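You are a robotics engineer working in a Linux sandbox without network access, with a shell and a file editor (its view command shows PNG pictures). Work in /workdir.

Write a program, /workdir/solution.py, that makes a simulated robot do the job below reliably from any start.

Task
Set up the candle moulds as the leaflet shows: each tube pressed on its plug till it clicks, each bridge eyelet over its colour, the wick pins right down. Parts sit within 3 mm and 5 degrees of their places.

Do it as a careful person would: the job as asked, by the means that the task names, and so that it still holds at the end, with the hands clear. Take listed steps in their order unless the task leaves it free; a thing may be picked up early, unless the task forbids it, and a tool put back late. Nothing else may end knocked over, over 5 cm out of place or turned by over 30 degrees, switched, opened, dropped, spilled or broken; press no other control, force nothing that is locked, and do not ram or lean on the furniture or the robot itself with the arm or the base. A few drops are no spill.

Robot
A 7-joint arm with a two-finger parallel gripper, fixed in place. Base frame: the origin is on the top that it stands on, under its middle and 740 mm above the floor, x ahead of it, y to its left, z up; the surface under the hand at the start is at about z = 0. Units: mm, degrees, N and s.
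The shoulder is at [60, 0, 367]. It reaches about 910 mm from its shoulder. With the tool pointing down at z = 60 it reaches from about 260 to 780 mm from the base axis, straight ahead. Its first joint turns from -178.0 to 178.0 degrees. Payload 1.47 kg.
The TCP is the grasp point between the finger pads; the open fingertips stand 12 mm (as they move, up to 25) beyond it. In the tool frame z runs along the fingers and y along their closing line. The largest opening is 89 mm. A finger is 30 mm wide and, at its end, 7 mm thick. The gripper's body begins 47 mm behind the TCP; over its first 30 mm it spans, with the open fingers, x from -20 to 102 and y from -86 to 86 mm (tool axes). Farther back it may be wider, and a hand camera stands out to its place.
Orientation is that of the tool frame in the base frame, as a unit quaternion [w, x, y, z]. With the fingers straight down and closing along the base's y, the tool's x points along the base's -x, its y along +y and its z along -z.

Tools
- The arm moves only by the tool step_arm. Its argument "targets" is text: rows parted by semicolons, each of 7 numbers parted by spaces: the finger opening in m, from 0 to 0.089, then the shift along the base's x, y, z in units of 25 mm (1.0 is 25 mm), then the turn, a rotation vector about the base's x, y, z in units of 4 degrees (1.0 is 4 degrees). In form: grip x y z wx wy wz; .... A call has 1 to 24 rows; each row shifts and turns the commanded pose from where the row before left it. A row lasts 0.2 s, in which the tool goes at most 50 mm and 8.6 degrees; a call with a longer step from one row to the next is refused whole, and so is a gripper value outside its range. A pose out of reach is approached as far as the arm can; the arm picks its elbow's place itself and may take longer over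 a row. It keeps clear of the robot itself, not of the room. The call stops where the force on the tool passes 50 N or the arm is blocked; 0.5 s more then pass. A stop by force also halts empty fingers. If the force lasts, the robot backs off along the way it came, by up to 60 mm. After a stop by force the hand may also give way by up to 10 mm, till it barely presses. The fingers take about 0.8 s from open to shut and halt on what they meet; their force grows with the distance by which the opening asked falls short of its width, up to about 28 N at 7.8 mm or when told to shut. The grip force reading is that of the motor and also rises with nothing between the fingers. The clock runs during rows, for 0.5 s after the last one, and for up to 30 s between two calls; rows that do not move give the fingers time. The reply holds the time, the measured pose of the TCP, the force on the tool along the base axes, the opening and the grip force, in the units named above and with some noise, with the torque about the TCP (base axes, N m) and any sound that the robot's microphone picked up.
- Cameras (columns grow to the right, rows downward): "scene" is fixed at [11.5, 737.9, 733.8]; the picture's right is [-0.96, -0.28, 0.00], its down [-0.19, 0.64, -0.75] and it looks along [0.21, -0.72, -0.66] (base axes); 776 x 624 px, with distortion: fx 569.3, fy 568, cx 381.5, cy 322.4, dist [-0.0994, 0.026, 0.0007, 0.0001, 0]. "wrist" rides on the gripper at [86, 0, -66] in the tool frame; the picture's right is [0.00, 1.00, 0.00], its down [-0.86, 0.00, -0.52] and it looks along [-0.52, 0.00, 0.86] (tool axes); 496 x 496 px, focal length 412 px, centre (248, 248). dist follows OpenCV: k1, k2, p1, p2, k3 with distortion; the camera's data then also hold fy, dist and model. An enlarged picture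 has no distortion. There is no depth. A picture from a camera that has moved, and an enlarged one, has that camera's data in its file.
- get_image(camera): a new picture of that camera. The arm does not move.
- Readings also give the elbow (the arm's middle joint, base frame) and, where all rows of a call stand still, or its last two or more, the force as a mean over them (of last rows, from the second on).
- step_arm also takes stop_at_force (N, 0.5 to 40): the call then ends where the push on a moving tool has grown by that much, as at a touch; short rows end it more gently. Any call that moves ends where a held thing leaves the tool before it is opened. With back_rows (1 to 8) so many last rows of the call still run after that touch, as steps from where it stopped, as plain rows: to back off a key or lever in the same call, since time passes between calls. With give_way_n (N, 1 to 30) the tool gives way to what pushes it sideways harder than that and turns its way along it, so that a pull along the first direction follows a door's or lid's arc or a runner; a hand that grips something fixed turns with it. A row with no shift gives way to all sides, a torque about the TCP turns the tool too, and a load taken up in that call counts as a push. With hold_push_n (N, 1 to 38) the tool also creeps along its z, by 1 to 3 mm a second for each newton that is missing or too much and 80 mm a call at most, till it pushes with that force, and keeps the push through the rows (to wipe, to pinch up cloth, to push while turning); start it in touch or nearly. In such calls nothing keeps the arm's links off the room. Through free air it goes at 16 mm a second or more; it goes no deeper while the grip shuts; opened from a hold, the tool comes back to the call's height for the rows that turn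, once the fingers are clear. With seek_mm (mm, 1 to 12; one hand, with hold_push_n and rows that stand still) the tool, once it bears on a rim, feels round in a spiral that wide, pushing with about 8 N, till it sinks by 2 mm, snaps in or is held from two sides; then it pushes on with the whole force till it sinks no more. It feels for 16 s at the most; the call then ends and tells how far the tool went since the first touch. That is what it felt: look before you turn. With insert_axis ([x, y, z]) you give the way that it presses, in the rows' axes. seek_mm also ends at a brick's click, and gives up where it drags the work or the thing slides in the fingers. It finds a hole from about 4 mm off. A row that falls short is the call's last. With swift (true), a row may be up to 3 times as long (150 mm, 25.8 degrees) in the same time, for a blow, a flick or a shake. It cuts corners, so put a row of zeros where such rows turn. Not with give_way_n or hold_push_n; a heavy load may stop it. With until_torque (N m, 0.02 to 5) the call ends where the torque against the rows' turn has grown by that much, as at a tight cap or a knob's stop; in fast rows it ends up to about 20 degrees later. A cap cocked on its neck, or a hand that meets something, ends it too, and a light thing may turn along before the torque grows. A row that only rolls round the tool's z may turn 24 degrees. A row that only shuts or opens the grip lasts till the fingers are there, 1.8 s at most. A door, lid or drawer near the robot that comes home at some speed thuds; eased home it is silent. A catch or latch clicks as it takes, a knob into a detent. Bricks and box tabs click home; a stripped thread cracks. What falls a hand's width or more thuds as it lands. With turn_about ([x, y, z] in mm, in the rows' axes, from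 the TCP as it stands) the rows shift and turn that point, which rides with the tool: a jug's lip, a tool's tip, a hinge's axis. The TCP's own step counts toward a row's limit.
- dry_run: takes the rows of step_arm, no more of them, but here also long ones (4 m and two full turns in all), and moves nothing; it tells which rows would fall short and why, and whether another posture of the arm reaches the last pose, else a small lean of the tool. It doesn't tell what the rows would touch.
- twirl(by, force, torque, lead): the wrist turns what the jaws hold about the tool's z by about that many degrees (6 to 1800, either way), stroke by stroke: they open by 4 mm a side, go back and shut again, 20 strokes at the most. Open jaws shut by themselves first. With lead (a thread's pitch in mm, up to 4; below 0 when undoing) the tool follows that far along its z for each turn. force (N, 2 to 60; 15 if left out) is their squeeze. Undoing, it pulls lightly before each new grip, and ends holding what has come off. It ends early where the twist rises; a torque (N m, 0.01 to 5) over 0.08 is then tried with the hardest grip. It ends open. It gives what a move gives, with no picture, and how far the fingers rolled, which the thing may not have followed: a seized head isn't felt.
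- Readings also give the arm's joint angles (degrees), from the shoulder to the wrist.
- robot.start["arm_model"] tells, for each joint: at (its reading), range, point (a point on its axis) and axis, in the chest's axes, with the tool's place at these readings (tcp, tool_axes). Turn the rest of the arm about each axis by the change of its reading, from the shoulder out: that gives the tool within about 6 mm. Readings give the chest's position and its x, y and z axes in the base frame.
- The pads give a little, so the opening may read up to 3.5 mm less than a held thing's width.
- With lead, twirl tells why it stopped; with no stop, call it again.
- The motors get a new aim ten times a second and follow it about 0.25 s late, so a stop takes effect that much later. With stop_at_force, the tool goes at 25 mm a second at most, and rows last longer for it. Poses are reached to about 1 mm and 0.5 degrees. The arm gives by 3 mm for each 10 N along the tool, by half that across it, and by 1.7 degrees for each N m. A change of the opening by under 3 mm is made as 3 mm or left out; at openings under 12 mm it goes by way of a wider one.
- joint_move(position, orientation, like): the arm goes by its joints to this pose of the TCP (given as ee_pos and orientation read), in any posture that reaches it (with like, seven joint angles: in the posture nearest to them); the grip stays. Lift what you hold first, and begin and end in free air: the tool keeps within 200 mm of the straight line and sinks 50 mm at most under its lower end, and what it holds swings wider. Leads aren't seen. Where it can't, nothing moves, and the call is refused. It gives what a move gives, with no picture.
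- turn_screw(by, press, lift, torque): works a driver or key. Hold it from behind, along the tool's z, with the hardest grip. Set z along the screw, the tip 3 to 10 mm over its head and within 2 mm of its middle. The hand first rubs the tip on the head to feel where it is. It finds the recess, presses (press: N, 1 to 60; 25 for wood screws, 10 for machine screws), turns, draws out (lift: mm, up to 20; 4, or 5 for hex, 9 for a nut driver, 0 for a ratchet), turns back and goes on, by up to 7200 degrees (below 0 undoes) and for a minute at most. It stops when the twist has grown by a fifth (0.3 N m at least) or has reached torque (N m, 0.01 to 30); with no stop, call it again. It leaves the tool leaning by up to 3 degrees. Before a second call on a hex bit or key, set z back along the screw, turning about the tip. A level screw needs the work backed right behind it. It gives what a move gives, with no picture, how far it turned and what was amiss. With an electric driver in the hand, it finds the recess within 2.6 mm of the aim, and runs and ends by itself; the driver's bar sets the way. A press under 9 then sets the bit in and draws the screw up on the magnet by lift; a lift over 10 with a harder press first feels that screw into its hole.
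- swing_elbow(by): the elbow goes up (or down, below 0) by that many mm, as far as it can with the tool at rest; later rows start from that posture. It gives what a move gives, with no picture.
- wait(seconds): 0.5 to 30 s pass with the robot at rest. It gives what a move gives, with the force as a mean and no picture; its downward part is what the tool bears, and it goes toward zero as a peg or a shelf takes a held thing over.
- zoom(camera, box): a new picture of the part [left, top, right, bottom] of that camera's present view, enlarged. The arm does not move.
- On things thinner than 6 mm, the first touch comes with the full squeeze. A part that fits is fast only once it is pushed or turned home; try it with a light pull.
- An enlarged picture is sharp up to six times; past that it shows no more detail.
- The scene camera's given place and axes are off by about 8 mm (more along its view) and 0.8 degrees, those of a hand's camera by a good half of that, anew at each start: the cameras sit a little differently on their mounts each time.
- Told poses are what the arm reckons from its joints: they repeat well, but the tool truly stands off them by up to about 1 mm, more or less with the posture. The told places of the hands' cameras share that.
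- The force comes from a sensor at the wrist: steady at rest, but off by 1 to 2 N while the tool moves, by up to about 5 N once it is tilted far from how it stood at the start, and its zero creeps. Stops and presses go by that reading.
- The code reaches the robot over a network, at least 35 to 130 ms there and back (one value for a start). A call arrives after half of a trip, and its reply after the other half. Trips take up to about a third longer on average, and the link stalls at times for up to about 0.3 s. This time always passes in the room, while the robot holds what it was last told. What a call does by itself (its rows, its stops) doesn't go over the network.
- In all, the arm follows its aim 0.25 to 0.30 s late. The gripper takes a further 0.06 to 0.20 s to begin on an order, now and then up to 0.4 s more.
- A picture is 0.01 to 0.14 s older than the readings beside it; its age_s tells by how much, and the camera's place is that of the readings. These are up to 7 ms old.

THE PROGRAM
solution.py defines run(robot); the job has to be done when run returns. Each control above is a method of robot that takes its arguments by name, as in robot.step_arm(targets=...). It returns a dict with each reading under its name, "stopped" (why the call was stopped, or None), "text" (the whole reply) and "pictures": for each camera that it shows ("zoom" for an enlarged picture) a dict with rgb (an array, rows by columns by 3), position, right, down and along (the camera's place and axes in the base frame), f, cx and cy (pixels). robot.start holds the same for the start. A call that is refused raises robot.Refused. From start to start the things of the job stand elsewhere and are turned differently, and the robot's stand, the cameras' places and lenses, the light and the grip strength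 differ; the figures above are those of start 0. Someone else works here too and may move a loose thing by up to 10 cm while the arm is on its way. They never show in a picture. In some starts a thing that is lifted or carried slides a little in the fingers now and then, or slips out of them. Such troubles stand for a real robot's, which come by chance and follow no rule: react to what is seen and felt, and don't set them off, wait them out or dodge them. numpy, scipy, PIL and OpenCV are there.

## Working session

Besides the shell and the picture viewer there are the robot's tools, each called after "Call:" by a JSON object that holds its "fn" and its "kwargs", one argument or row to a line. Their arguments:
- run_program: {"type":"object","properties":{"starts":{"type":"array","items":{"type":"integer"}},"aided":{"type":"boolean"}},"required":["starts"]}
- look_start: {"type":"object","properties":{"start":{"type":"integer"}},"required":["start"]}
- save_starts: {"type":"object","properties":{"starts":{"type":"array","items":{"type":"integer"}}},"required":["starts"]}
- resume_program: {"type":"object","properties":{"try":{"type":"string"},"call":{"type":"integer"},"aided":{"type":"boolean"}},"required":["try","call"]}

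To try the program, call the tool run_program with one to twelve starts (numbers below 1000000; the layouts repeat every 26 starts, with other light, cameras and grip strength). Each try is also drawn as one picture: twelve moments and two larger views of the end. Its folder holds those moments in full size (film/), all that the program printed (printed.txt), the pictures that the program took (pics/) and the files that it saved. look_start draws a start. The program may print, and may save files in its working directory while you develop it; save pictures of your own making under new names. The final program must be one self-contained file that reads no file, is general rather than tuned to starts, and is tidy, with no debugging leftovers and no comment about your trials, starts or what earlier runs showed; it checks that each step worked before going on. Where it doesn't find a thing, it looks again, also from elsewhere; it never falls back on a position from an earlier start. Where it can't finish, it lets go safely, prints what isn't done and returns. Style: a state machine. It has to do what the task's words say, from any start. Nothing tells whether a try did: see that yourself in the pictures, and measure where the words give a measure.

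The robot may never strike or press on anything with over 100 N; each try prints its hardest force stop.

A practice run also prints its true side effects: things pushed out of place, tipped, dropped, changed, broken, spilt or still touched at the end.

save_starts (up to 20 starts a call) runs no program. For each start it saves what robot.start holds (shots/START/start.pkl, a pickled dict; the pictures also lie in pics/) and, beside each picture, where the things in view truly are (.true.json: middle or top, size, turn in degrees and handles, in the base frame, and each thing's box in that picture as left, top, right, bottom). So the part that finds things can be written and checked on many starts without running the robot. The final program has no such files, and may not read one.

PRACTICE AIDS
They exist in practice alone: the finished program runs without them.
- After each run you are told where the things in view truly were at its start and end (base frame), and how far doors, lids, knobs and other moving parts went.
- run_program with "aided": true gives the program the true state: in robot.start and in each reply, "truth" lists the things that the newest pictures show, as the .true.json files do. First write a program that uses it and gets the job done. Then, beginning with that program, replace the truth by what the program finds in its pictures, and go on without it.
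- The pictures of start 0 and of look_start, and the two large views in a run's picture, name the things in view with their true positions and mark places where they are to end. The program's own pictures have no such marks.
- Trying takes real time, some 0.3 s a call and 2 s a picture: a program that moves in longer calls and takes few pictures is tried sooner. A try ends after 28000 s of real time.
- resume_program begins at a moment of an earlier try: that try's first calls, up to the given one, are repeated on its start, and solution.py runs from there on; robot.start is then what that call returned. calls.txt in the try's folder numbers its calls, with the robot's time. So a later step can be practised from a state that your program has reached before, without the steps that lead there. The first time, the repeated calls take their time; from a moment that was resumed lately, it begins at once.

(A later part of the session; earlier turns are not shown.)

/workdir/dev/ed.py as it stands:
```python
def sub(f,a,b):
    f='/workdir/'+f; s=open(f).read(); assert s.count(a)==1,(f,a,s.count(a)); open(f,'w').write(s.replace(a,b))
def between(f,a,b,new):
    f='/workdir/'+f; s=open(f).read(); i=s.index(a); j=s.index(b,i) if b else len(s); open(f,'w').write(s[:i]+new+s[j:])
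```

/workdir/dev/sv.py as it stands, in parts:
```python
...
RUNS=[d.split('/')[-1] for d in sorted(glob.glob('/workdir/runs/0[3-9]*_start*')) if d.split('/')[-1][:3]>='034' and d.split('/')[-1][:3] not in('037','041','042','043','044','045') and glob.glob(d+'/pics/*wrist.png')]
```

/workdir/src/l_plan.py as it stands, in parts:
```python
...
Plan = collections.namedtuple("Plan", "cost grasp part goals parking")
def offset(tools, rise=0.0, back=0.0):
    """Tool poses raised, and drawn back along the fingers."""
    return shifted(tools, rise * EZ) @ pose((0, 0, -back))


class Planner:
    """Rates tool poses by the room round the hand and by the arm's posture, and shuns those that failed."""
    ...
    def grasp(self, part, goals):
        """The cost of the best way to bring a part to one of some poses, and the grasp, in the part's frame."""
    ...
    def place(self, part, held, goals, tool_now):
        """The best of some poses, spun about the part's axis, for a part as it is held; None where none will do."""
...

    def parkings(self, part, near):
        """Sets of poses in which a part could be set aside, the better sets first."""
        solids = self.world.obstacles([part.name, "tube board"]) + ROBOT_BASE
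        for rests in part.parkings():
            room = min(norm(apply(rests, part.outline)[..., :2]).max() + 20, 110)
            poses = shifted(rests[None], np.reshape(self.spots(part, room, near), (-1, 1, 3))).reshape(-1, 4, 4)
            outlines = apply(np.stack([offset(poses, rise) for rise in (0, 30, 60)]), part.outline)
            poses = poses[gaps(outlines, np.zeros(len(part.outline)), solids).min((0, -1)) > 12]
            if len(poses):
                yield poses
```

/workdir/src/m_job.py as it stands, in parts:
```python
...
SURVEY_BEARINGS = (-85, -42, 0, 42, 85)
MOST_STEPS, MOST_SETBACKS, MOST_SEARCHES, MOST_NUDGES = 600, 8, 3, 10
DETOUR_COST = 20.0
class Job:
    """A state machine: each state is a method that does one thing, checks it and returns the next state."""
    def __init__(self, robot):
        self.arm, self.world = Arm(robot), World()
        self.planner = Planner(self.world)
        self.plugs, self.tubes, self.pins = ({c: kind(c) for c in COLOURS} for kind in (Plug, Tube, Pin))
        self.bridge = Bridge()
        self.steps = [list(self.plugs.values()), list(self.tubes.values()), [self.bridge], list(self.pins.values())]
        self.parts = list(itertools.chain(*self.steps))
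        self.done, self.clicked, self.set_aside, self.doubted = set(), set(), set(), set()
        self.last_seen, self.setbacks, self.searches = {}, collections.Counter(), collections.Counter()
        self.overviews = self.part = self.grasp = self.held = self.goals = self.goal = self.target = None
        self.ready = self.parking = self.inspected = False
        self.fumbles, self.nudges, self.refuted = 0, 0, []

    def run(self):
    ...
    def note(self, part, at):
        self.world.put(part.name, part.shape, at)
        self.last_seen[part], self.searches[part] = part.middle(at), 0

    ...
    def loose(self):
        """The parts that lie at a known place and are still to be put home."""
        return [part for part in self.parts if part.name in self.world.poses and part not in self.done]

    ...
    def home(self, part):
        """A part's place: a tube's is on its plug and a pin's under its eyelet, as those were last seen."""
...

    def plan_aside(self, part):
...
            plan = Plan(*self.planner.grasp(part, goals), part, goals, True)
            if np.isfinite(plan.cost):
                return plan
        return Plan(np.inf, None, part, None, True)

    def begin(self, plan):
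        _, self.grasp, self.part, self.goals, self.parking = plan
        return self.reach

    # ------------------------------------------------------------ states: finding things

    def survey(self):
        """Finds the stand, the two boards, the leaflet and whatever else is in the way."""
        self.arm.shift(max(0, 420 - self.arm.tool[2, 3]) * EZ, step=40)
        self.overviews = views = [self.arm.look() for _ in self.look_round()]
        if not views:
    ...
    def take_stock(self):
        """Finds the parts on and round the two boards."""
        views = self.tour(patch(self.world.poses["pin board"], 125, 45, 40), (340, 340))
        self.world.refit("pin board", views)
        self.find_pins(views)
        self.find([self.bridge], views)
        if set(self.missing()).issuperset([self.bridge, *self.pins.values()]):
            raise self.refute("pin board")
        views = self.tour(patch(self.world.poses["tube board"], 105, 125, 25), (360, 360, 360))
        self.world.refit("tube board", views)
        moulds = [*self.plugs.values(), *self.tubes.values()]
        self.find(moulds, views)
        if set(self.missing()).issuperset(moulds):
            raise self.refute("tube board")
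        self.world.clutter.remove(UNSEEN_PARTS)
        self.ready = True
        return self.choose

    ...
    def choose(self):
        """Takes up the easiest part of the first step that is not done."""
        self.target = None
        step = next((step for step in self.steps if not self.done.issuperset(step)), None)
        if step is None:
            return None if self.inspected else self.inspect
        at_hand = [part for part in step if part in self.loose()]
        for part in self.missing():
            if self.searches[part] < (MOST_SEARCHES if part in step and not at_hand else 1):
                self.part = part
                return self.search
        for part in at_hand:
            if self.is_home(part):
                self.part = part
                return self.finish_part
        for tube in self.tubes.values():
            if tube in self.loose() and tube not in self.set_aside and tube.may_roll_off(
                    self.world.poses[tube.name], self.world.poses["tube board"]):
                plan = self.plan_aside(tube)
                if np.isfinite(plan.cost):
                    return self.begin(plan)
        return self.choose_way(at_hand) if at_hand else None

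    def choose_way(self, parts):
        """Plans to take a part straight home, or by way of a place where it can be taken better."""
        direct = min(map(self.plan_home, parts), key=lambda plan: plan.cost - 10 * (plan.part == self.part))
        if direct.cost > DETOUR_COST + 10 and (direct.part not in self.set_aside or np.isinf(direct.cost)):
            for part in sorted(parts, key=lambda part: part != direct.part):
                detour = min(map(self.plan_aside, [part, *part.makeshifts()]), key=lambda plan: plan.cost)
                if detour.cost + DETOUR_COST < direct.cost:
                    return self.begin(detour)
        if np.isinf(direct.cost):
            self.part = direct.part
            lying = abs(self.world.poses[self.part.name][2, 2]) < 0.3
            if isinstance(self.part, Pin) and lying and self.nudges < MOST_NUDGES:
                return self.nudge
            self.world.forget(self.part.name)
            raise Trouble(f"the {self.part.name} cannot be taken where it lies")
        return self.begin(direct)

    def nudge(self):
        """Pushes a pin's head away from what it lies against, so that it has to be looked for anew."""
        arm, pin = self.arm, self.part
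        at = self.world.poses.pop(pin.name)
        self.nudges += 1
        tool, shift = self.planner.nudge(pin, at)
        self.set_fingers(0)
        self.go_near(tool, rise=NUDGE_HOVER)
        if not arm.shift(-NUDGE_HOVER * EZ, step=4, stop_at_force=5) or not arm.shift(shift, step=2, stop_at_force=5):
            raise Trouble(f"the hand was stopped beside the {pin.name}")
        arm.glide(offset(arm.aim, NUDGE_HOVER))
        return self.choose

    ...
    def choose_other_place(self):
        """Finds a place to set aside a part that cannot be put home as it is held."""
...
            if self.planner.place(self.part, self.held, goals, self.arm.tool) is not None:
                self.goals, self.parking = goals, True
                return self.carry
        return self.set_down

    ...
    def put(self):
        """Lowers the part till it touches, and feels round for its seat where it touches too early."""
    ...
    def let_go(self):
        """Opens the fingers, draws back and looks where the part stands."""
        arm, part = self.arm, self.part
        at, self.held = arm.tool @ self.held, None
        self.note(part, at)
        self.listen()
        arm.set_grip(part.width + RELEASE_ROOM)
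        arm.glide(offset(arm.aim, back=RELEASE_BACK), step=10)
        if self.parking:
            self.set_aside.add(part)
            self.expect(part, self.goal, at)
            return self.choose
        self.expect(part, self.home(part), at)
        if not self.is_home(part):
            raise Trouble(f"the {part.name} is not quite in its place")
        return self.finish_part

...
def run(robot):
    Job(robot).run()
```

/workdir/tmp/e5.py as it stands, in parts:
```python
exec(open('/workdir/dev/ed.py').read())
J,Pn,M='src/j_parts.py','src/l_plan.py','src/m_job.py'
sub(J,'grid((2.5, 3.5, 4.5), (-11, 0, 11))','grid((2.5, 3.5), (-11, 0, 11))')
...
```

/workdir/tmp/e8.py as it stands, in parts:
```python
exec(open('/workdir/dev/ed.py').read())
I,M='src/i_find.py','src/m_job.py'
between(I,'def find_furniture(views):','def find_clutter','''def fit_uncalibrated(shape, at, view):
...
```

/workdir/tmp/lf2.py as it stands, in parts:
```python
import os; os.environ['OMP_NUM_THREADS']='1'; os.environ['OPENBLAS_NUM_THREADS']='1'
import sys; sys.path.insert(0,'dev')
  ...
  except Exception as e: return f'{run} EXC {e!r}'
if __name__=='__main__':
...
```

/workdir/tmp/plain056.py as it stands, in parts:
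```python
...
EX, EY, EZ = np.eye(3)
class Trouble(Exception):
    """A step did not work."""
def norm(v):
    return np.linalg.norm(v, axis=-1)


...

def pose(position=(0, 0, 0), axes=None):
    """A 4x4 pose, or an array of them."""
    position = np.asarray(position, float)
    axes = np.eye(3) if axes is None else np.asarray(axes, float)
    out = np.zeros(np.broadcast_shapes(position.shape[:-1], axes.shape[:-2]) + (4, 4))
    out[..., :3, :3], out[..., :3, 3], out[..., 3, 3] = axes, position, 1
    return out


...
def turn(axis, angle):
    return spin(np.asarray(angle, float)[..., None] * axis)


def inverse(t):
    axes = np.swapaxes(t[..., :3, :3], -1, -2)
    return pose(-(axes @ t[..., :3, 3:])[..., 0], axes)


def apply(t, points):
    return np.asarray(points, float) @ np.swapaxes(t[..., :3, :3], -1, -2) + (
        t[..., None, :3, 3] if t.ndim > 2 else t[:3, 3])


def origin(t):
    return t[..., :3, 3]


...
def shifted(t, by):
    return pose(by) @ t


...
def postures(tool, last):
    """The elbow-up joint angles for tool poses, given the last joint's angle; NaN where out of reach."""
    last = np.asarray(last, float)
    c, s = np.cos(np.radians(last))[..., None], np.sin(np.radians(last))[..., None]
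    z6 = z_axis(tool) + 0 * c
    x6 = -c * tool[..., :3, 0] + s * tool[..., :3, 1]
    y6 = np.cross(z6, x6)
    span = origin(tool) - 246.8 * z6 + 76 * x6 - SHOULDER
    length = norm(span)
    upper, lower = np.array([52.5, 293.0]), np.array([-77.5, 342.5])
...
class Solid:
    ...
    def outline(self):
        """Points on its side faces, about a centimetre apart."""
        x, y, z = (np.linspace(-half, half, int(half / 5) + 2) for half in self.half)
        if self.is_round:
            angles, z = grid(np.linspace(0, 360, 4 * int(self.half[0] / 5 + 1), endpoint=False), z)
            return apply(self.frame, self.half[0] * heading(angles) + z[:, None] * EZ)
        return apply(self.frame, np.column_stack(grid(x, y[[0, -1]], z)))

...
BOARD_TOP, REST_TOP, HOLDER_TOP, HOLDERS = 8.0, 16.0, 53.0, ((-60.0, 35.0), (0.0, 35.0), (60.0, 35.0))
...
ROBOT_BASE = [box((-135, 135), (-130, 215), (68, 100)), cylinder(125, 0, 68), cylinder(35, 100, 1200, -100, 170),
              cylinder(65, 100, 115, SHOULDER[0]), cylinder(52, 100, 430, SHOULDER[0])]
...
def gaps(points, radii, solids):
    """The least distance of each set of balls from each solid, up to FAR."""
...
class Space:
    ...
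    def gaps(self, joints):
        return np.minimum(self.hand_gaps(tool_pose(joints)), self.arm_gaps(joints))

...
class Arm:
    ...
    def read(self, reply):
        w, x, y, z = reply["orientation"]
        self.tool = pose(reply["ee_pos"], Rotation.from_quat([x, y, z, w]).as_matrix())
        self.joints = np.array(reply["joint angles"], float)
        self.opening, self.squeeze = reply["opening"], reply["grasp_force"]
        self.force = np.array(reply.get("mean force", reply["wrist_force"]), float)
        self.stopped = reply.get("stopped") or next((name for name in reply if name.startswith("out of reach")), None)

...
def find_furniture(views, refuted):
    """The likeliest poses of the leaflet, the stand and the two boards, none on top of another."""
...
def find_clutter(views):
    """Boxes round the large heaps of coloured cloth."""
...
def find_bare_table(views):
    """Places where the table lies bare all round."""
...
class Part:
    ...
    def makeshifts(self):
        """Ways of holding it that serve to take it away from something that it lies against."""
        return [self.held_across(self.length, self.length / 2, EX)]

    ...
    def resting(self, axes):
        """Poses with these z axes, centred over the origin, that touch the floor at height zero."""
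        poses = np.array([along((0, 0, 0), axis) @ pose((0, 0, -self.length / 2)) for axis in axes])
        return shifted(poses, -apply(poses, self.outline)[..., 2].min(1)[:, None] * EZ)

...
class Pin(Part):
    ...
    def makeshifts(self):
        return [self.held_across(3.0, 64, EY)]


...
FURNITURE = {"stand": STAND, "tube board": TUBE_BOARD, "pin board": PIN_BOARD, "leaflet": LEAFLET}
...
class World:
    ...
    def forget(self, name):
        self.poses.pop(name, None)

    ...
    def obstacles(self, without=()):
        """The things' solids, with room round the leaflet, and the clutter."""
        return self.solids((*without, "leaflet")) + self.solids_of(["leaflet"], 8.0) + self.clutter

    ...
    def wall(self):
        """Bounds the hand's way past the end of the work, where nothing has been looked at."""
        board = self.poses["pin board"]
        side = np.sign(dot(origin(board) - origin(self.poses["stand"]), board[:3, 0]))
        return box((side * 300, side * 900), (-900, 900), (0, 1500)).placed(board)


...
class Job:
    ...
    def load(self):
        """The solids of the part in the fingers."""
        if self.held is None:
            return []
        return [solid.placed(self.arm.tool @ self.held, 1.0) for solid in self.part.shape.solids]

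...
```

View /workdir/runs/056_start1033/film.png

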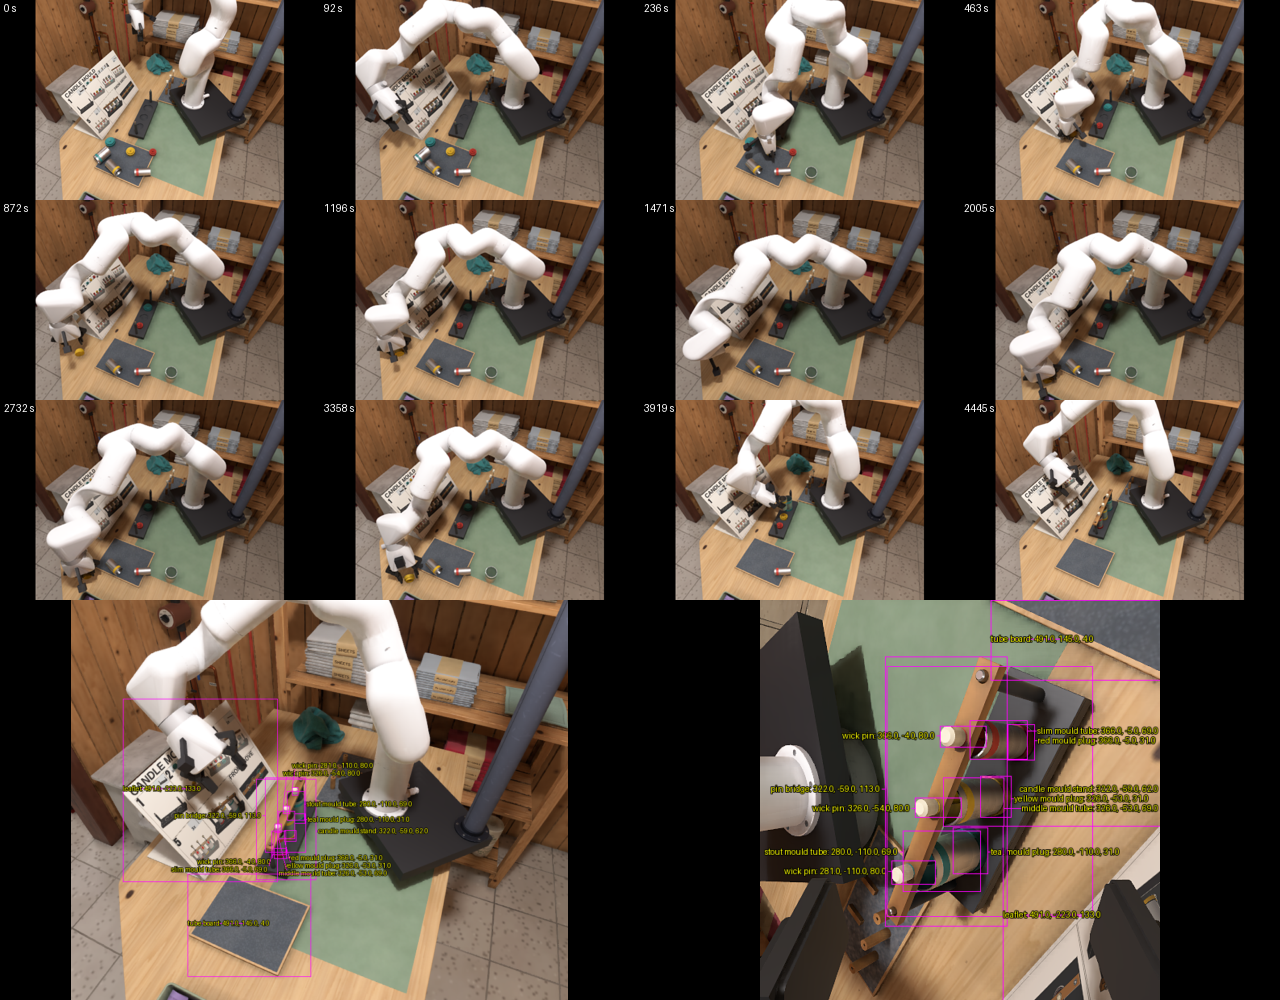

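```bash
cd /workdir; python - <<'E' | cut -c1-1500 | head -20
import json,glob,os,cv2,numpy as np
fs=sorted(glob.glob('/workdir/runs/056_start1033/pics/*.png'),key=lambda f:int(os.path.basename(f).split('_')[0]))
ims=[]
for f in fs:
    n=int(os.path.basename(f).split('_')[0])
    if 345<n<700:
        p=json.load(open(f[:-4]+'.json'))
        im=cv2.imread(f); d=np.array([p['right'][2],p['down'][2]]); a=np.degrees(np.arctan2(d[0],-d[1]))
        im=cv2.warpAffine(im,cv2.getRotationMatrix2D((im.shape[1]/2,im.shape[0]/2),a,1),im.shape[1::-1])
        im=cv2.resize(im,(200,200)); cv2.putText(im,f"{n} "+','.join(str(round(x)) for x in p['position']),(3,14),0,0.45,(255,255,0),1); ims.append(im)
cv2.imwrite('/workdir/tmp/a.png',np.vstack([np.hstack(ims[i:i+6]) for i in (0,6)]))
E
sed -n '/^def plug_shape/,/^def tube_shape/p' src/e_shapes.py; grep -n "^PLUG_HEIGHT\|FLANGE_TOP," src/e_shapes.py | head -2
```

```text
def plug_shape(radius):
    flange, spigot = radius + 1.5, radius - 2.7
    return Shape([cylinder(flange, 0, FLANGE_TOP), cylinder(spigot, FLANGE_TOP, 20), cylinder(spigot - 1.3, 20, 22)],
                 rings=[(0, 0, flange), (0, FLANGE_TOP, flange), (0, FLANGE_TOP, spigot), (0, 20, spigot),
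                        (0, PLUG_HEIGHT, spigot - 1.3)],
                 barrels=[(0, flange, 0, FLANGE_TOP), (0, spigot, FLANGE_TOP, 20)], spacing=2.0)


def tube_shape(radius):
6:FLANGE_TOP, PLUG_HEIGHT, TUBE_LENGTH, BAND = 14.0, 22.0, 70.0, (52.0, 62.0)
13:    return Shape([cylinder(flange, 0, FLANGE_TOP), cylinder(spigot, FLANGE_TOP, 20), cylinder(spigot - 1.3, 20, 22)],
```

View /workdir/tmp/a.png

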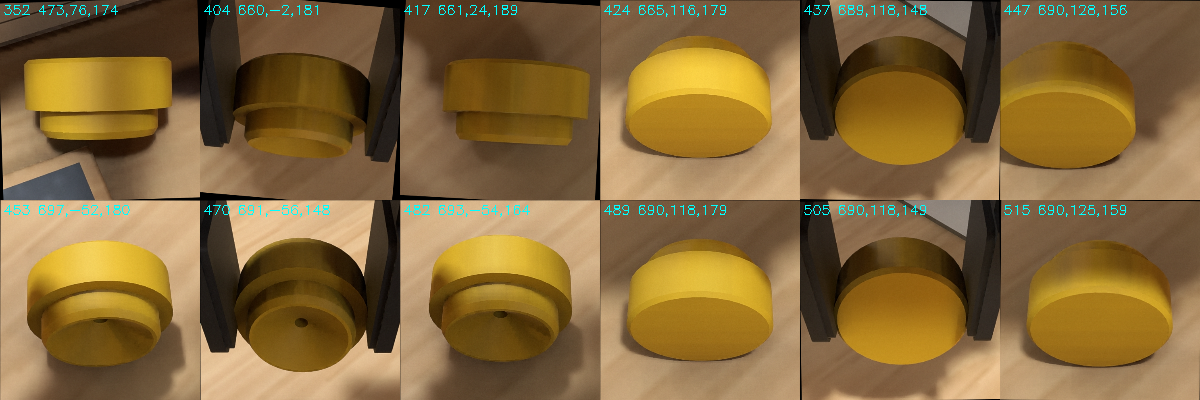

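```bash
cd /workdir; python - <<'E' || exit 1
exec(open('dev/ed.py').read())
sub('src/l_plan.py','''    def parkings(self, part, near):
        """Sets of poses in which a part could be set aside, the better sets first."""''','''    def resting_places(self, part, near):
        """Sets of poses in which a part could be set aside, the better sets first."""''')
open('src/l_plan.py','a').write('''
    def onward(self, part, at, goals):
        """What it would cost to bring a part to one of some poses, if it lay at another."""
        world = copy.copy(self.world)
        world.poses = {**world.poses, part.name: at}
        return Planner(world).grasp(part, goals)[0]

    def parkings(self, part, near):
        """Sets of resting places from which a part can be brought home, at once or by way of an earlier set."""
        goals = shifted(self.world.poses["stand"] @ part.home, np.outer(part.drops, EZ))
        for poses in self.resting_places(part, near):
            costs = np.array([self.onward(part, at, goals) for at in poses])
            if np.isfinite(costs.min()):
                yield poses[costs < costs.min() + 15]
                yield poses[np.isfinite(costs)]
                goals = np.concatenate([goals, poses[np.isfinite(costs)]])
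''')
between('src/m_job.py','    def plan_aside(','    def begin(','''    def plan_aside(self, part):
        if self.set_aside[part] < MOST_DETOURS:
            for goals in self.planner.parkings(part, self.last_seen[part]):
                plans = [Plan(*self.planner.grasp(way, goals), way, goals, True) for way in (part, *part.makeshifts())]
                plan = min(plans, key=lambda plan: plan.cost)
                if np.isfinite(plan.cost):
                    return plan
        return Plan(np.inf, None, part, None, True)

    def in_the_way(self, part):
        """The loose parts, not yet set aside, that lie close to a part or to its place; the closest first."""
        places = np.array([self.last_seen[part], origin(self.home(part))])
        distances = {other: norm((self.last_seen[other] - places)[:, :2]).min() for other in self.loose()
                     if other != part and not self.set_aside[other]}
        return [other for other in sorted(distances, key=distances.get) if distances[other] < 90]

''')
between('src/m_job.py','    def choose_way(','    def nudge(','''    def choose_way(self, parts):
        """Plans to take a part straight home, or by way of a place where it can be taken better, or to make room."""
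        direct = min(map(self.plan_home, parts), key=lambda plan: plan.cost - 10 * (plan.part == self.part))
        if direct.cost > DETOUR_COST + 10 and (not self.set_aside[direct.part] or np.isinf(direct.cost)):
            for detour in map(self.plan_aside, sorted(parts, key=lambda part: part != direct.part)):
                if detour.cost + DETOUR_COST < direct.cost:
                    return self.begin(detour)
        if np.isfinite(direct.cost):
            return self.begin(direct)
        self.part = part = direct.part
        if isinstance(part, Pin):
            if abs(self.world.poses[part.name][2, 2]) < 0.3 and self.nudges < MOST_NUDGES:
                return self.nudge
        elif self.setbacks[part]:
            for clearing in map(self.plan_aside, self.in_the_way(part)):
                if np.isfinite(clearing.cost):
                    return self.begin(clearing)
        self.world.forget(part.name)
        raise Trouble(f"the {part.name} cannot be taken where it lies")

''')
sub('src/m_job.py','''        for goals in self.planner.parkings(self.part, origin(self.arm.tool)):
            if self.planner.place(self.part, self.held, goals, self.arm.tool) is not None:
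''','''        planner, part, tool = self.planner, self.parts[self.parts.index(self.part)], self.arm.tool
        for goals in itertools.chain(planner.parkings(part, origin(tool)), planner.resting_places(part, origin(tool))):
            if planner.place(self.part, self.held, goals, tool) is not None:
''')
sub('src/m_job.py','MOST_STEPS, MOST_SETBACKS, MOST_SEARCHES, MOST_NUDGES = 600, 8, 3, 10','MOST_STEPS, MOST_SETBACKS, MOST_SEARCHES, MOST_NUDGES, MOST_DETOURS = 600, 8, 3, 10, 8')
sub('src/m_job.py','''        self.done, self.clicked, self.set_aside, self.doubted = set(), set(), set(), set()
        self.last_seen, self.setbacks, self.searches = {}, collections.Counter(), collections.Counter()
''','''        self.done, self.clicked, self.doubted, self.last_seen = set(), set(), set(), {}
        self.setbacks, self.searches, self.set_aside = (collections.Counter() for _ in range(3))
''')
sub('src/m_job.py','self.set_aside.add(part)','self.set_aside[part] += 1')
sub('src/m_job.py','tube not in self.set_aside and','not self.set_aside[tube] and')
E
python dev/lint.py | head; grep -n "set_aside" src/m_job.py | cut -c1-140
cat > tmp/pk.py <<'E'
"""plays the planner alone from random dropped poses: how many set-asides till home?"""
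import os; os.environ['OMP_NUM_THREADS']='1'; os.environ['OPENBLAS_NUM_THREADS']='1'
import sys,time; sys.path.insert(0,'dev')
from sv import *
from multiprocessing import Pool
class R: start=dict(orientation=[0,0,1,0],ee_pos=[300,0,300],opening=89,grasp_force=0,wrist_force=[0,0,0],**{'joint angles':[0]*7})
def one(run):
    views=survey(run); f=find_furniture(views,[]); cl=find_clutter(views); bare=find_bare_table(views); rng=np.random.default_rng(int(run[-4:])); out=[]
    for kind,mode in [(Plug,'down'),(Plug,'down'),(Plug,'lie'),(Plug,'lie'),(Tube,'down'),(Tube,'lie'),(Pin,'lie'),(Pin,'lie')]:
        job=Job(R); W=job.world
        for n,s in FURNITURE.items(): W.put(n,s,f[s])
        W.clutter=cl+[W.wall()]; W.bare_spots=bare
        part=next(p for p in job.parts if isinstance(p,kind) and p.colour=='yellow'); step=next(i for i,s in enumerate(job.steps) if part in s)
        for p in itertools.chain(*job.steps[:step+1]):
            if p!=part: job.note(p,W.poses['stand']@p.home); job.done.add(p)
        if kind is Plug:
            for t,y in zip(job.tubes.values(),(-75,0,75)): job.note(t,W.poses['tube board']@pose((0,y,BOARD_TOP)))
        src=origin(W.poses['pin board' if kind is Pin else 'tube board'])
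        while True:
            xy=(src+origin(W.poses['stand']))/2+rng.normal(size=3)*[110,110,0]
            rests=part.resting([-EZ]) if mode=='down' else part.parkings()[-1]
            at=shifted(turn(EZ,rng.uniform(0,360))@rests[0],xy)
            if gaps(apply(at,part.outline),0*part.outline[:,0],W.obstacles()+ROBOT_BASE).min()>3 and 215<norm(xy)<720: break
        job.note(part,at); o=''; t=time.time()
        for k in range(12):
            try: st=job.choose_way([part])
            except Trouble:
                o+='X'; job.setbacks[part]+=1; job.note(part,at)
                if job.setbacks[part]>1: break
                continue
            if st==job.nudge: o+='N'; break
            if not job.parking: o+='H'; break
            now=W.poses[job.part.name]; g=job.planner.place(job.part,inverse(job.grasp),job.goals,offset(now@job.grasp,45))
            if g is None: o+='?'; break
            o+=('u' if g[2,2]>.9 else 'l') if job.part==part else 'c'; job.note(job.part,g); job.set_aside[job.part]+=1; at=W.poses[part.name]
        out.append(f'{kind.__name__[:2]}{mode[0]}:{o}({time.time()-t:.0f}s)')
    return run[-4:]+' '+' '.join(out)
if __name__=='__main__':
    with Pool(2) as p:
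        for s in p.imap(one,[r for r in RUNS if r[:3] in('054','056')]): print(s,flush=True)
E
timeout 560 python tmp/pk.py 2>&1 | cut -c1-200 | head -30
```

```text
21:        self.setbacks, self.searches, self.set_aside = (collections.Counter() for _ in range(3))
190:        if self.set_aside[part] < MOST_DETOURS:
202:                     if other != part and not self.set_aside[other]}
352:            if tube in self.loose() and not self.set_aside[tube] and tube.may_roll_off(
362:        if direct.cost > DETOUR_COST + 10 and (not self.set_aside[direct.part] or np.isinf(direct.cost)):
491:            self.set_aside[part] += 1
1023 Pld:luH(17s) Pld:XX(29s) Pll:luH(18s) Pll:uH(2s) Tud:lH(65s) Tul:H(1s) Pil:lH(5s) Pil:lH(4s)
1024 Pld:luH(15s) Pld:luH(12s) Pll:luH(17s) Pll:luH(18s) Tud:XX(95s) Tul:H(1s) Pil:H(3s) Pil:H(5s)
1025 Pld:luH(16s) Pld:luH(15s) Pll:uH(1s) Pll:luH(14s) Tud:lH(48s) Tul:lH(52s) Pil:lH(5s) Pil:H(5s)
1026 Pld:luH(15s) Pld:luH(15s) Pll:luH(18s) Pll:uH(2s) Tud:lH(54s) Tul:H(0s) Pil:H(6s) Pil:lH(4s)
1027 Pld:luH(14s) Pld:luH(15s) Pll:luH(20s) Pll:luH(17s) Tud:lH(51s) Tul:H(0s) Pil:H(5s) Pil:lH(4s)
1031 Pld:XX(23s) Pld:luH(13s) Pll:uH(2s) Pll:luH(13s) Tud:XX(86s) Tul:H(0s) Pil:lH(4s) Pil:H(4s)
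```

```bash
cd /workdir && ls && wc -l src/*.py && python dev/lint.py; cat tmp/pk.py | head -80
```

```text
dev
pics
runs
shots
solution.py
src
start0
tmp
   133 src/a_head.py
    79 src/b_kin.py
    44 src/c_body.py
   132 src/d_solids.py
    66 src/e_shapes.py
   249 src/f_vision.py
   117 src/g_space.py
   156 src/h_arm.py
   152 src/i_find.py
   404 src/j_parts.py
   107 src/k_world.py
   178 src/l_plan.py
   589 src/m_job.py
  2406 total
"""plays the planner alone from random dropped poses: how many set-asides till home?"""
import os; os.environ['OMP_NUM_THREADS']='1'; os.environ['OPENBLAS_NUM_THREADS']='1'
import sys,time; sys.path.insert(0,'dev')
from sv import *
from multiprocessing import Pool
class R: start=dict(orientation=[0,0,1,0],ee_pos=[300,0,300],opening=89,grasp_force=0,wrist_force=[0,0,0],**{'joint angles':[0]*7})
def one(run):
    views=survey(run); f=find_furniture(views,[]); cl=find_clutter(views); bare=find_bare_table(views); rng=np.random.default_rng(int(run[-4:])); out=[]
    for kind,mode in [(Plug,'down'),(Plug,'down'),(Plug,'lie'),(Plug,'lie'),(Tube,'down'),(Tube,'lie'),(Pin,'lie'),(Pin,'lie')]:
        job=Job(R); W=job.world
        for n,s in FURNITURE.items(): W.put(n,s,f[s])
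        W.clutter=cl+[W.wall()]; W.bare_spots=bare
        part=next(p for p in job.parts if isinstance(p,kind) and p.colour=='yellow'); step=next(i for i,s in enumerate(job.steps) if part in s)
        for p in itertools.chain(*job.steps[:step+1]):
            if p!=part: job.note(p,W.poses['stand']@p.home); job.done.add(p)
        if kind is Plug:
            for t,y in zip(job.tubes.values(),(-75,0,75)): job.note(t,W.poses['tube board']@pose((0,y,BOARD_TOP)))
        src=origin(W.poses['pin board' if kind is Pin else 'tube board'])
        while True:
            xy=(src+origin(W.poses['stand']))/2+rng.normal(size=3)*[110,110,0]
            rests=part.resting([-EZ]) if mode=='down' else part.parkings()[-1]
            at=shifted(turn(EZ,rng.uniform(0,360))@rests[0],xy)
            if gaps(apply(at,part.outline),0*part.outline[:,0],W.obstacles()+ROBOT_BASE).min()>3 and 215<norm(xy)<720: break
        job.note(part,at); o=''; t=time.time()
        for k in range(12):
            try: st=job.choose_way([part])
            except Trouble:
                o+='X'; job.setbacks[part]+=1; job.note(part,at)
                if job.setbacks[part]>1: break
                continue
            if st==job.nudge: o+='N'; break
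            if not job.parking: o+='H'; break
            now=W.poses[job.part.name]; g=job.planner.place(job.part,inverse(job.grasp),job.goals,offset(now@job.grasp,45))
            if g is None: o+='?'; break
            o+=('u' if g[2,2]>.9 else 'l') if job.part==part else 'c'; job.note(job.part,g); job.set_aside[job.part]+=1; at=W.poses[part.name]
        out.append(f'{kind.__name__[:2]}{mode[0]}:{o}({time.time()-t:.0f}s)')
    return run[-4:]+' '+' '.join(out)
if __name__=='__main__':
    with Pool(2) as p:
        for s in p.imap(one,[r for r in RUNS if r[:3] in('054','056')]): print(s,flush=True)
```

```bash
cd /workdir && cat src/l_plan.py | cut -c1-200
```

```text
# ---------------------------------------------------------------- choosing how to take and place a part

PICK_ROOM, PICK_BACK, RELEASE_ROOM, RELEASE_BACK, PRESS_HOVER, NUDGE_HOVER = 16.0, 70.0, 11.0, 55.0, 14.0, 30.0
Plan = collections.namedtuple("Plan", "cost grasp part goals parking")


def offset(tools, rise=0.0, back=0.0):
    """Tool poses raised, and drawn back along the fingers."""
    return shifted(tools, rise * EZ) @ pose((0, 0, -back))


class Planner:
    """Rates tool poses by the room round the hand and by the arm's posture, and shuns those that failed."""

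    def __init__(self, world):
        self.world, self.failed = world, []

    def costs(self, tools, stages, stops, reached=False):
        """stages lists what must be free near each pose: a space, with the tool's rise and its way back.

        stops lists, also by rise and way back, the places between which the arm must go straight.
        reached marks the poses that the arm has all but reached, and so is known to have a posture for.
        """
        costs = np.where(z_axis(tools)[..., 2] < -0.05, 0.0, np.inf)
        for space, rise, back in stages:
            live = np.isfinite(costs)
            costs[live] = np.maximum(costs[live], crowding(space.hand_gaps(offset(tools[live], rise, back))))
        live = np.isfinite(costs)
        if live.any():
            posture = stages[-1][0].rate(*(offset(tools[live], *stop) for stop in stops))[1]
            costs[live] += np.where((live & reached)[live], posture.clip(0, 40), posture)
        costs += (angle_between(z_axis(tools), -EZ) / 35) ** 2
        for tool in self.failed:
            change = norm(origin(tools) - origin(tool)) / 40 + norm(tools[..., :3, :3] - tool[:3, :3]).max(-1) / 0.6
            costs += 15 * np.exp(-change ** 2)
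        return costs

    def taking(self, part, tools):
        shut = Space(self.world.obstacles([part.name]), part.width)
        wide = Space(self.world.obstacles(), part.width + PICK_ROOM)
        stages = [(shut, 0, 0)] + [(wide, 0, back) for back in (0, 20, 45, PICK_BACK)]
        return self.costs(tools, stages, [(0, PICK_BACK), (0, 0)])

    def placing(self, part, goals, holds, reached=False):
        """The cost of putting a part at each goal with each hold; a goal counts the worse the higher it is."""
        solids = self.world.obstacles([part.name])
        shut, wide = Space(solids, part.width), Space(solids, part.width + RELEASE_ROOM)
        goals = goals.reshape(-1, *[1] * (holds.ndim - 2), 4, 4)
        stages = [(shut, 0, 0)] + [(wide, 0, back) for back in (0, 25, RELEASE_BACK)]
        stages += [(shut, share * part.hover, 0) for share in (0.5, 1)]
        stops = [(part.hover, 0), (0, 0), (0, RELEASE_BACK)]
        return self.costs(goals @ holds, stages, stops, reached) + goals[..., 2, 3] - goals[..., 2, 3].min()

    def grasp(self, part, goals):
        """The cost of the best way to bring a part to one of some poses, and the grasp, in the part's frame."""
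        holds, costs = part.grasps
        spun = turn(EZ, part.spins)[:, None] @ holds
        taking = self.taking(part, self.world.poses[part.name] @ spun)
        costs = costs + taking.min(0)
        best = np.argsort(costs)[:max(24, 480 // len(goals))]
        best = best[np.isfinite(costs[best])]
        if len(best) == 0:
            return np.inf, None
        totals = costs[best] + self.placing(part, goals, spun[:, best]).min((0, 1))
        at, found = self.world.poses[part.name], (np.inf, None)
        for total, hold in zip(np.sort(totals)[:20], best[np.argsort(totals)]):
            if total + 2 < found[0]:
                grasp = spun[taking[:, hold].argmin(), hold]
                found = min(found, (total + self.way_out(part, at, at @ grasp)[0], grasp), key=lambda pair: pair[0])
        return found

    def place(self, part, held, goals, tool_now):
        """The best of some poses, spun about the part's axis, for a part as it is held; None where none will do."""
        spins = turn(EZ, part.spins)
        poses = goals[:, None] @ spins
        tools, nearly_down = poses @ inverse(held), shifted(goals, 1.5 * EZ)
        turning = norm(tools[..., :3, :3] - tool_now[:3, :3]).max(-1)
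        at_hand = (turning < 0.2) & (norm(origin(tools - tool_now)[..., :2]) < 25)
        costs = self.placing(part, nearly_down, spins @ inverse(held), at_hand)
        costs += np.minimum(1.5, 4 * turning) - 5 * at_hand
        return poses[np.unravel_index(costs.argmin(), costs.shape)] if np.isfinite(costs.min()) else None

    def press(self, part, opening):
        """The tool pose that lays the fingertips on top of a part."""
        tilts = np.outer([-1, 1], [0, 1, 2, 3, 4, 6, 9, 15, 30]).ravel()
        top = self.world.poses[part.name] @ pose(part.length * EZ)
        holds = turn(EY, 180 + tilts) @ pose(np.outer((0.6 * tilts).clip(-11, 11), EX) - finger_reach(opening) * EZ)
        tools = pose(origin(top)) @ turn(EZ, part.spins)[:, None] @ holds
        space = Space(self.world.obstacles([part.name]), opening)
        stops = [(PRESS_HOVER, 0), (-2, 0)]
        costs = self.costs(tools, [(space, *stop) for stop in stops], stops) + np.abs(tilts) ** 1.7
        if not np.isfinite(costs.min()):
            raise Trouble(f"the {part.name} cannot be reached for pressing")
        return tools[np.unravel_index(costs.argmin(), costs.shape)]

    def nudge(self, pin, at):
        """A tool pose with the shut fingers beside a pin's head, and the shift that pushes it into the open."""
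        head, others = apply(at, PIN_HEAD * EZ), self.world.obstacles()
        side, length, rise, lean, roll = grid(np.arange(0, 360, 15), (35, 90, 170), (-4, 0, 3), (-30, 0, 30),
                                              np.arange(0, 360, 90))
        tools = (pose(head - (26 - roll % 180 / 12)[:, None] * heading(side) + np.outer(rise, EZ))
                 @ turn(EZ, side) @ turn(EX, 180 + lean) @ turn(EZ, roll) @ pose(-finger_reach(0) * EZ))
        shifts = length[:, None] * heading(side)
        stations = np.linspace(0, 1, 12)[:, None, None] * shifts
        room = gaps((head + stations)[..., None, :], np.array([HEAD_RADIUS]), others + ROBOT_BASE).min(-1)
        space, stops = Space(others + [solid.placed(at) for solid in pin.shape.solids], 0), [(NUDGE_HOVER, 0), (0, 0)]
        costs = self.costs(tools, [(space, *stop) for stop in stops], stops)
        live = np.isfinite(costs)
        costs[live] += crowding(Space(others, 0).hand_gaps(shifted(tools[live], stations[:, live]))).mean(0)
        costs += 3 * np.maximum(0, 25 - room[-1]) + 20 * np.maximum(0, -room.min(0)) + length / 10 + 2 * rise
        if not np.isfinite(costs.min()):
            raise Trouble(f"the {pin.name} cannot be reached where it lies")
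        return tools[costs.argmin()], shifts[costs.argmin()]

    def way_out(self, part, at, tool):
        """The cost and the shifts of lifting a part clear, going sideways first where something hangs over it."""
        others, outline = self.world.solids([part.name]), apply(at, part.outline)
        clear = [rise for rise in (45, 60, 105) if gaps(outline + rise * EZ, 0 * outline[:, 0], others).min() > 8]
        rise = min(clear, default=45)
        space = Space(self.world.obstacles([part.name]), part.width, apply(inverse(tool), outline))
        at_start = space.hand_gaps(offset(tool[None], 4))[0]

        def cost(way):
            corners = np.cumsum(way, 0)
            path = np.vstack([np.linspace(a, b, int(norm(b - a) / 6) + 2) for a, b in zip([4 * EZ, *corners], corners)])
            squeeze = ((at_start.clip(None, 12) - space.hand_gaps(shifted(tool, path))) / at_start.clip(3, 12)).max()
            return 30 * max(squeeze, 0) ** 2 + (norm(np.array(way)).sum() - rise) / 30

        ways = [[rise * EZ]]
        if cost(ways[0]) > 2:
            ways += [[7 * EZ, length * side, (rise - 7) * EZ] for length in (15, 30, 50, 80, 120)
                     for side in heading(np.arange(0, 360, 22.5))]
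        ends = shifted(tool, np.array([np.sum(way, 0) for way in ways]))
        costs = [cost(way) for way in ways] + space.rate(np.broadcast_to(tool, ends.shape), ends)[1].clip(0, 60) / 3
        return costs.min(), ways[costs.argmin()]

    def spots(self, part, room, near):
        """A few places with some room round them, on the bare table near the work or on the emptied tube board."""
        def room_round(places, *without):
            solids = self.world.obstacles([part.name, *without]) + ROBOT_BASE
            return np.min([solid.distance(places + 10 * EZ) for solid in solids], 0)

        work = np.array([origin(self.world.poses[name]) for name in ("tube board", "stand", "pin board")])
        spots, board = self.world.bare_spots, work[:1] + BOARD_TOP * EZ
        spots = spots[norm(spots[:, None] - work).min(1) < 300]
        free, on_board = room_round(spots), room_round(board, "tube board")
        spots, free = np.vstack([spots, board]), np.append(free, on_board * (on_board > 110))
        costs = np.abs(norm(spots - SHOULDER * EX) - 400) / 2 + norm(spots - near) / 2 - free.clip(0, room + 60)
        return spread_out(spots[[i for i in np.argsort(costs) if free[i] > room][:80]], 70)[:3]

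    def resting_places(self, part, near):
        """Sets of poses in which a part could be set aside, the better sets first."""
        solids = self.world.obstacles([part.name, "tube board"]) + ROBOT_BASE
        for rests in part.parkings():
            room = min(norm(apply(rests, part.outline)[..., :2]).max() + 20, 110)
            poses = shifted(rests[None], np.reshape(self.spots(part, room, near), (-1, 1, 3))).reshape(-1, 4, 4)
            outlines = apply(np.stack([offset(poses, rise) for rise in (0, 30, 60)]), part.outline)
            poses = poses[gaps(outlines, np.zeros(len(part.outline)), solids).min((0, -1)) > 12]
            if len(poses):
                yield poses

    def onward(self, part, at, goals):
        """What it would cost to bring a part to one of some poses, if it lay at another."""
        world = copy.copy(self.world)
        world.poses = {**world.poses, part.name: at}
        return Planner(world).grasp(part, goals)[0]

    def parkings(self, part, near):
        """Sets of resting places from which a part can be brought home, at once or by way of an earlier set."""
        goals = shifted(self.world.poses["stand"] @ part.home, np.outer(part.drops, EZ))
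        for poses in self.resting_places(part, near):
            costs = np.array([self.onward(part, at, goals) for at in poses])
            if np.isfinite(costs.min()):
                yield poses[costs < costs.min() + 15]
                yield poses[np.isfinite(costs)]
                goals = np.concatenate([goals, poses[np.isfinite(costs)]])
```

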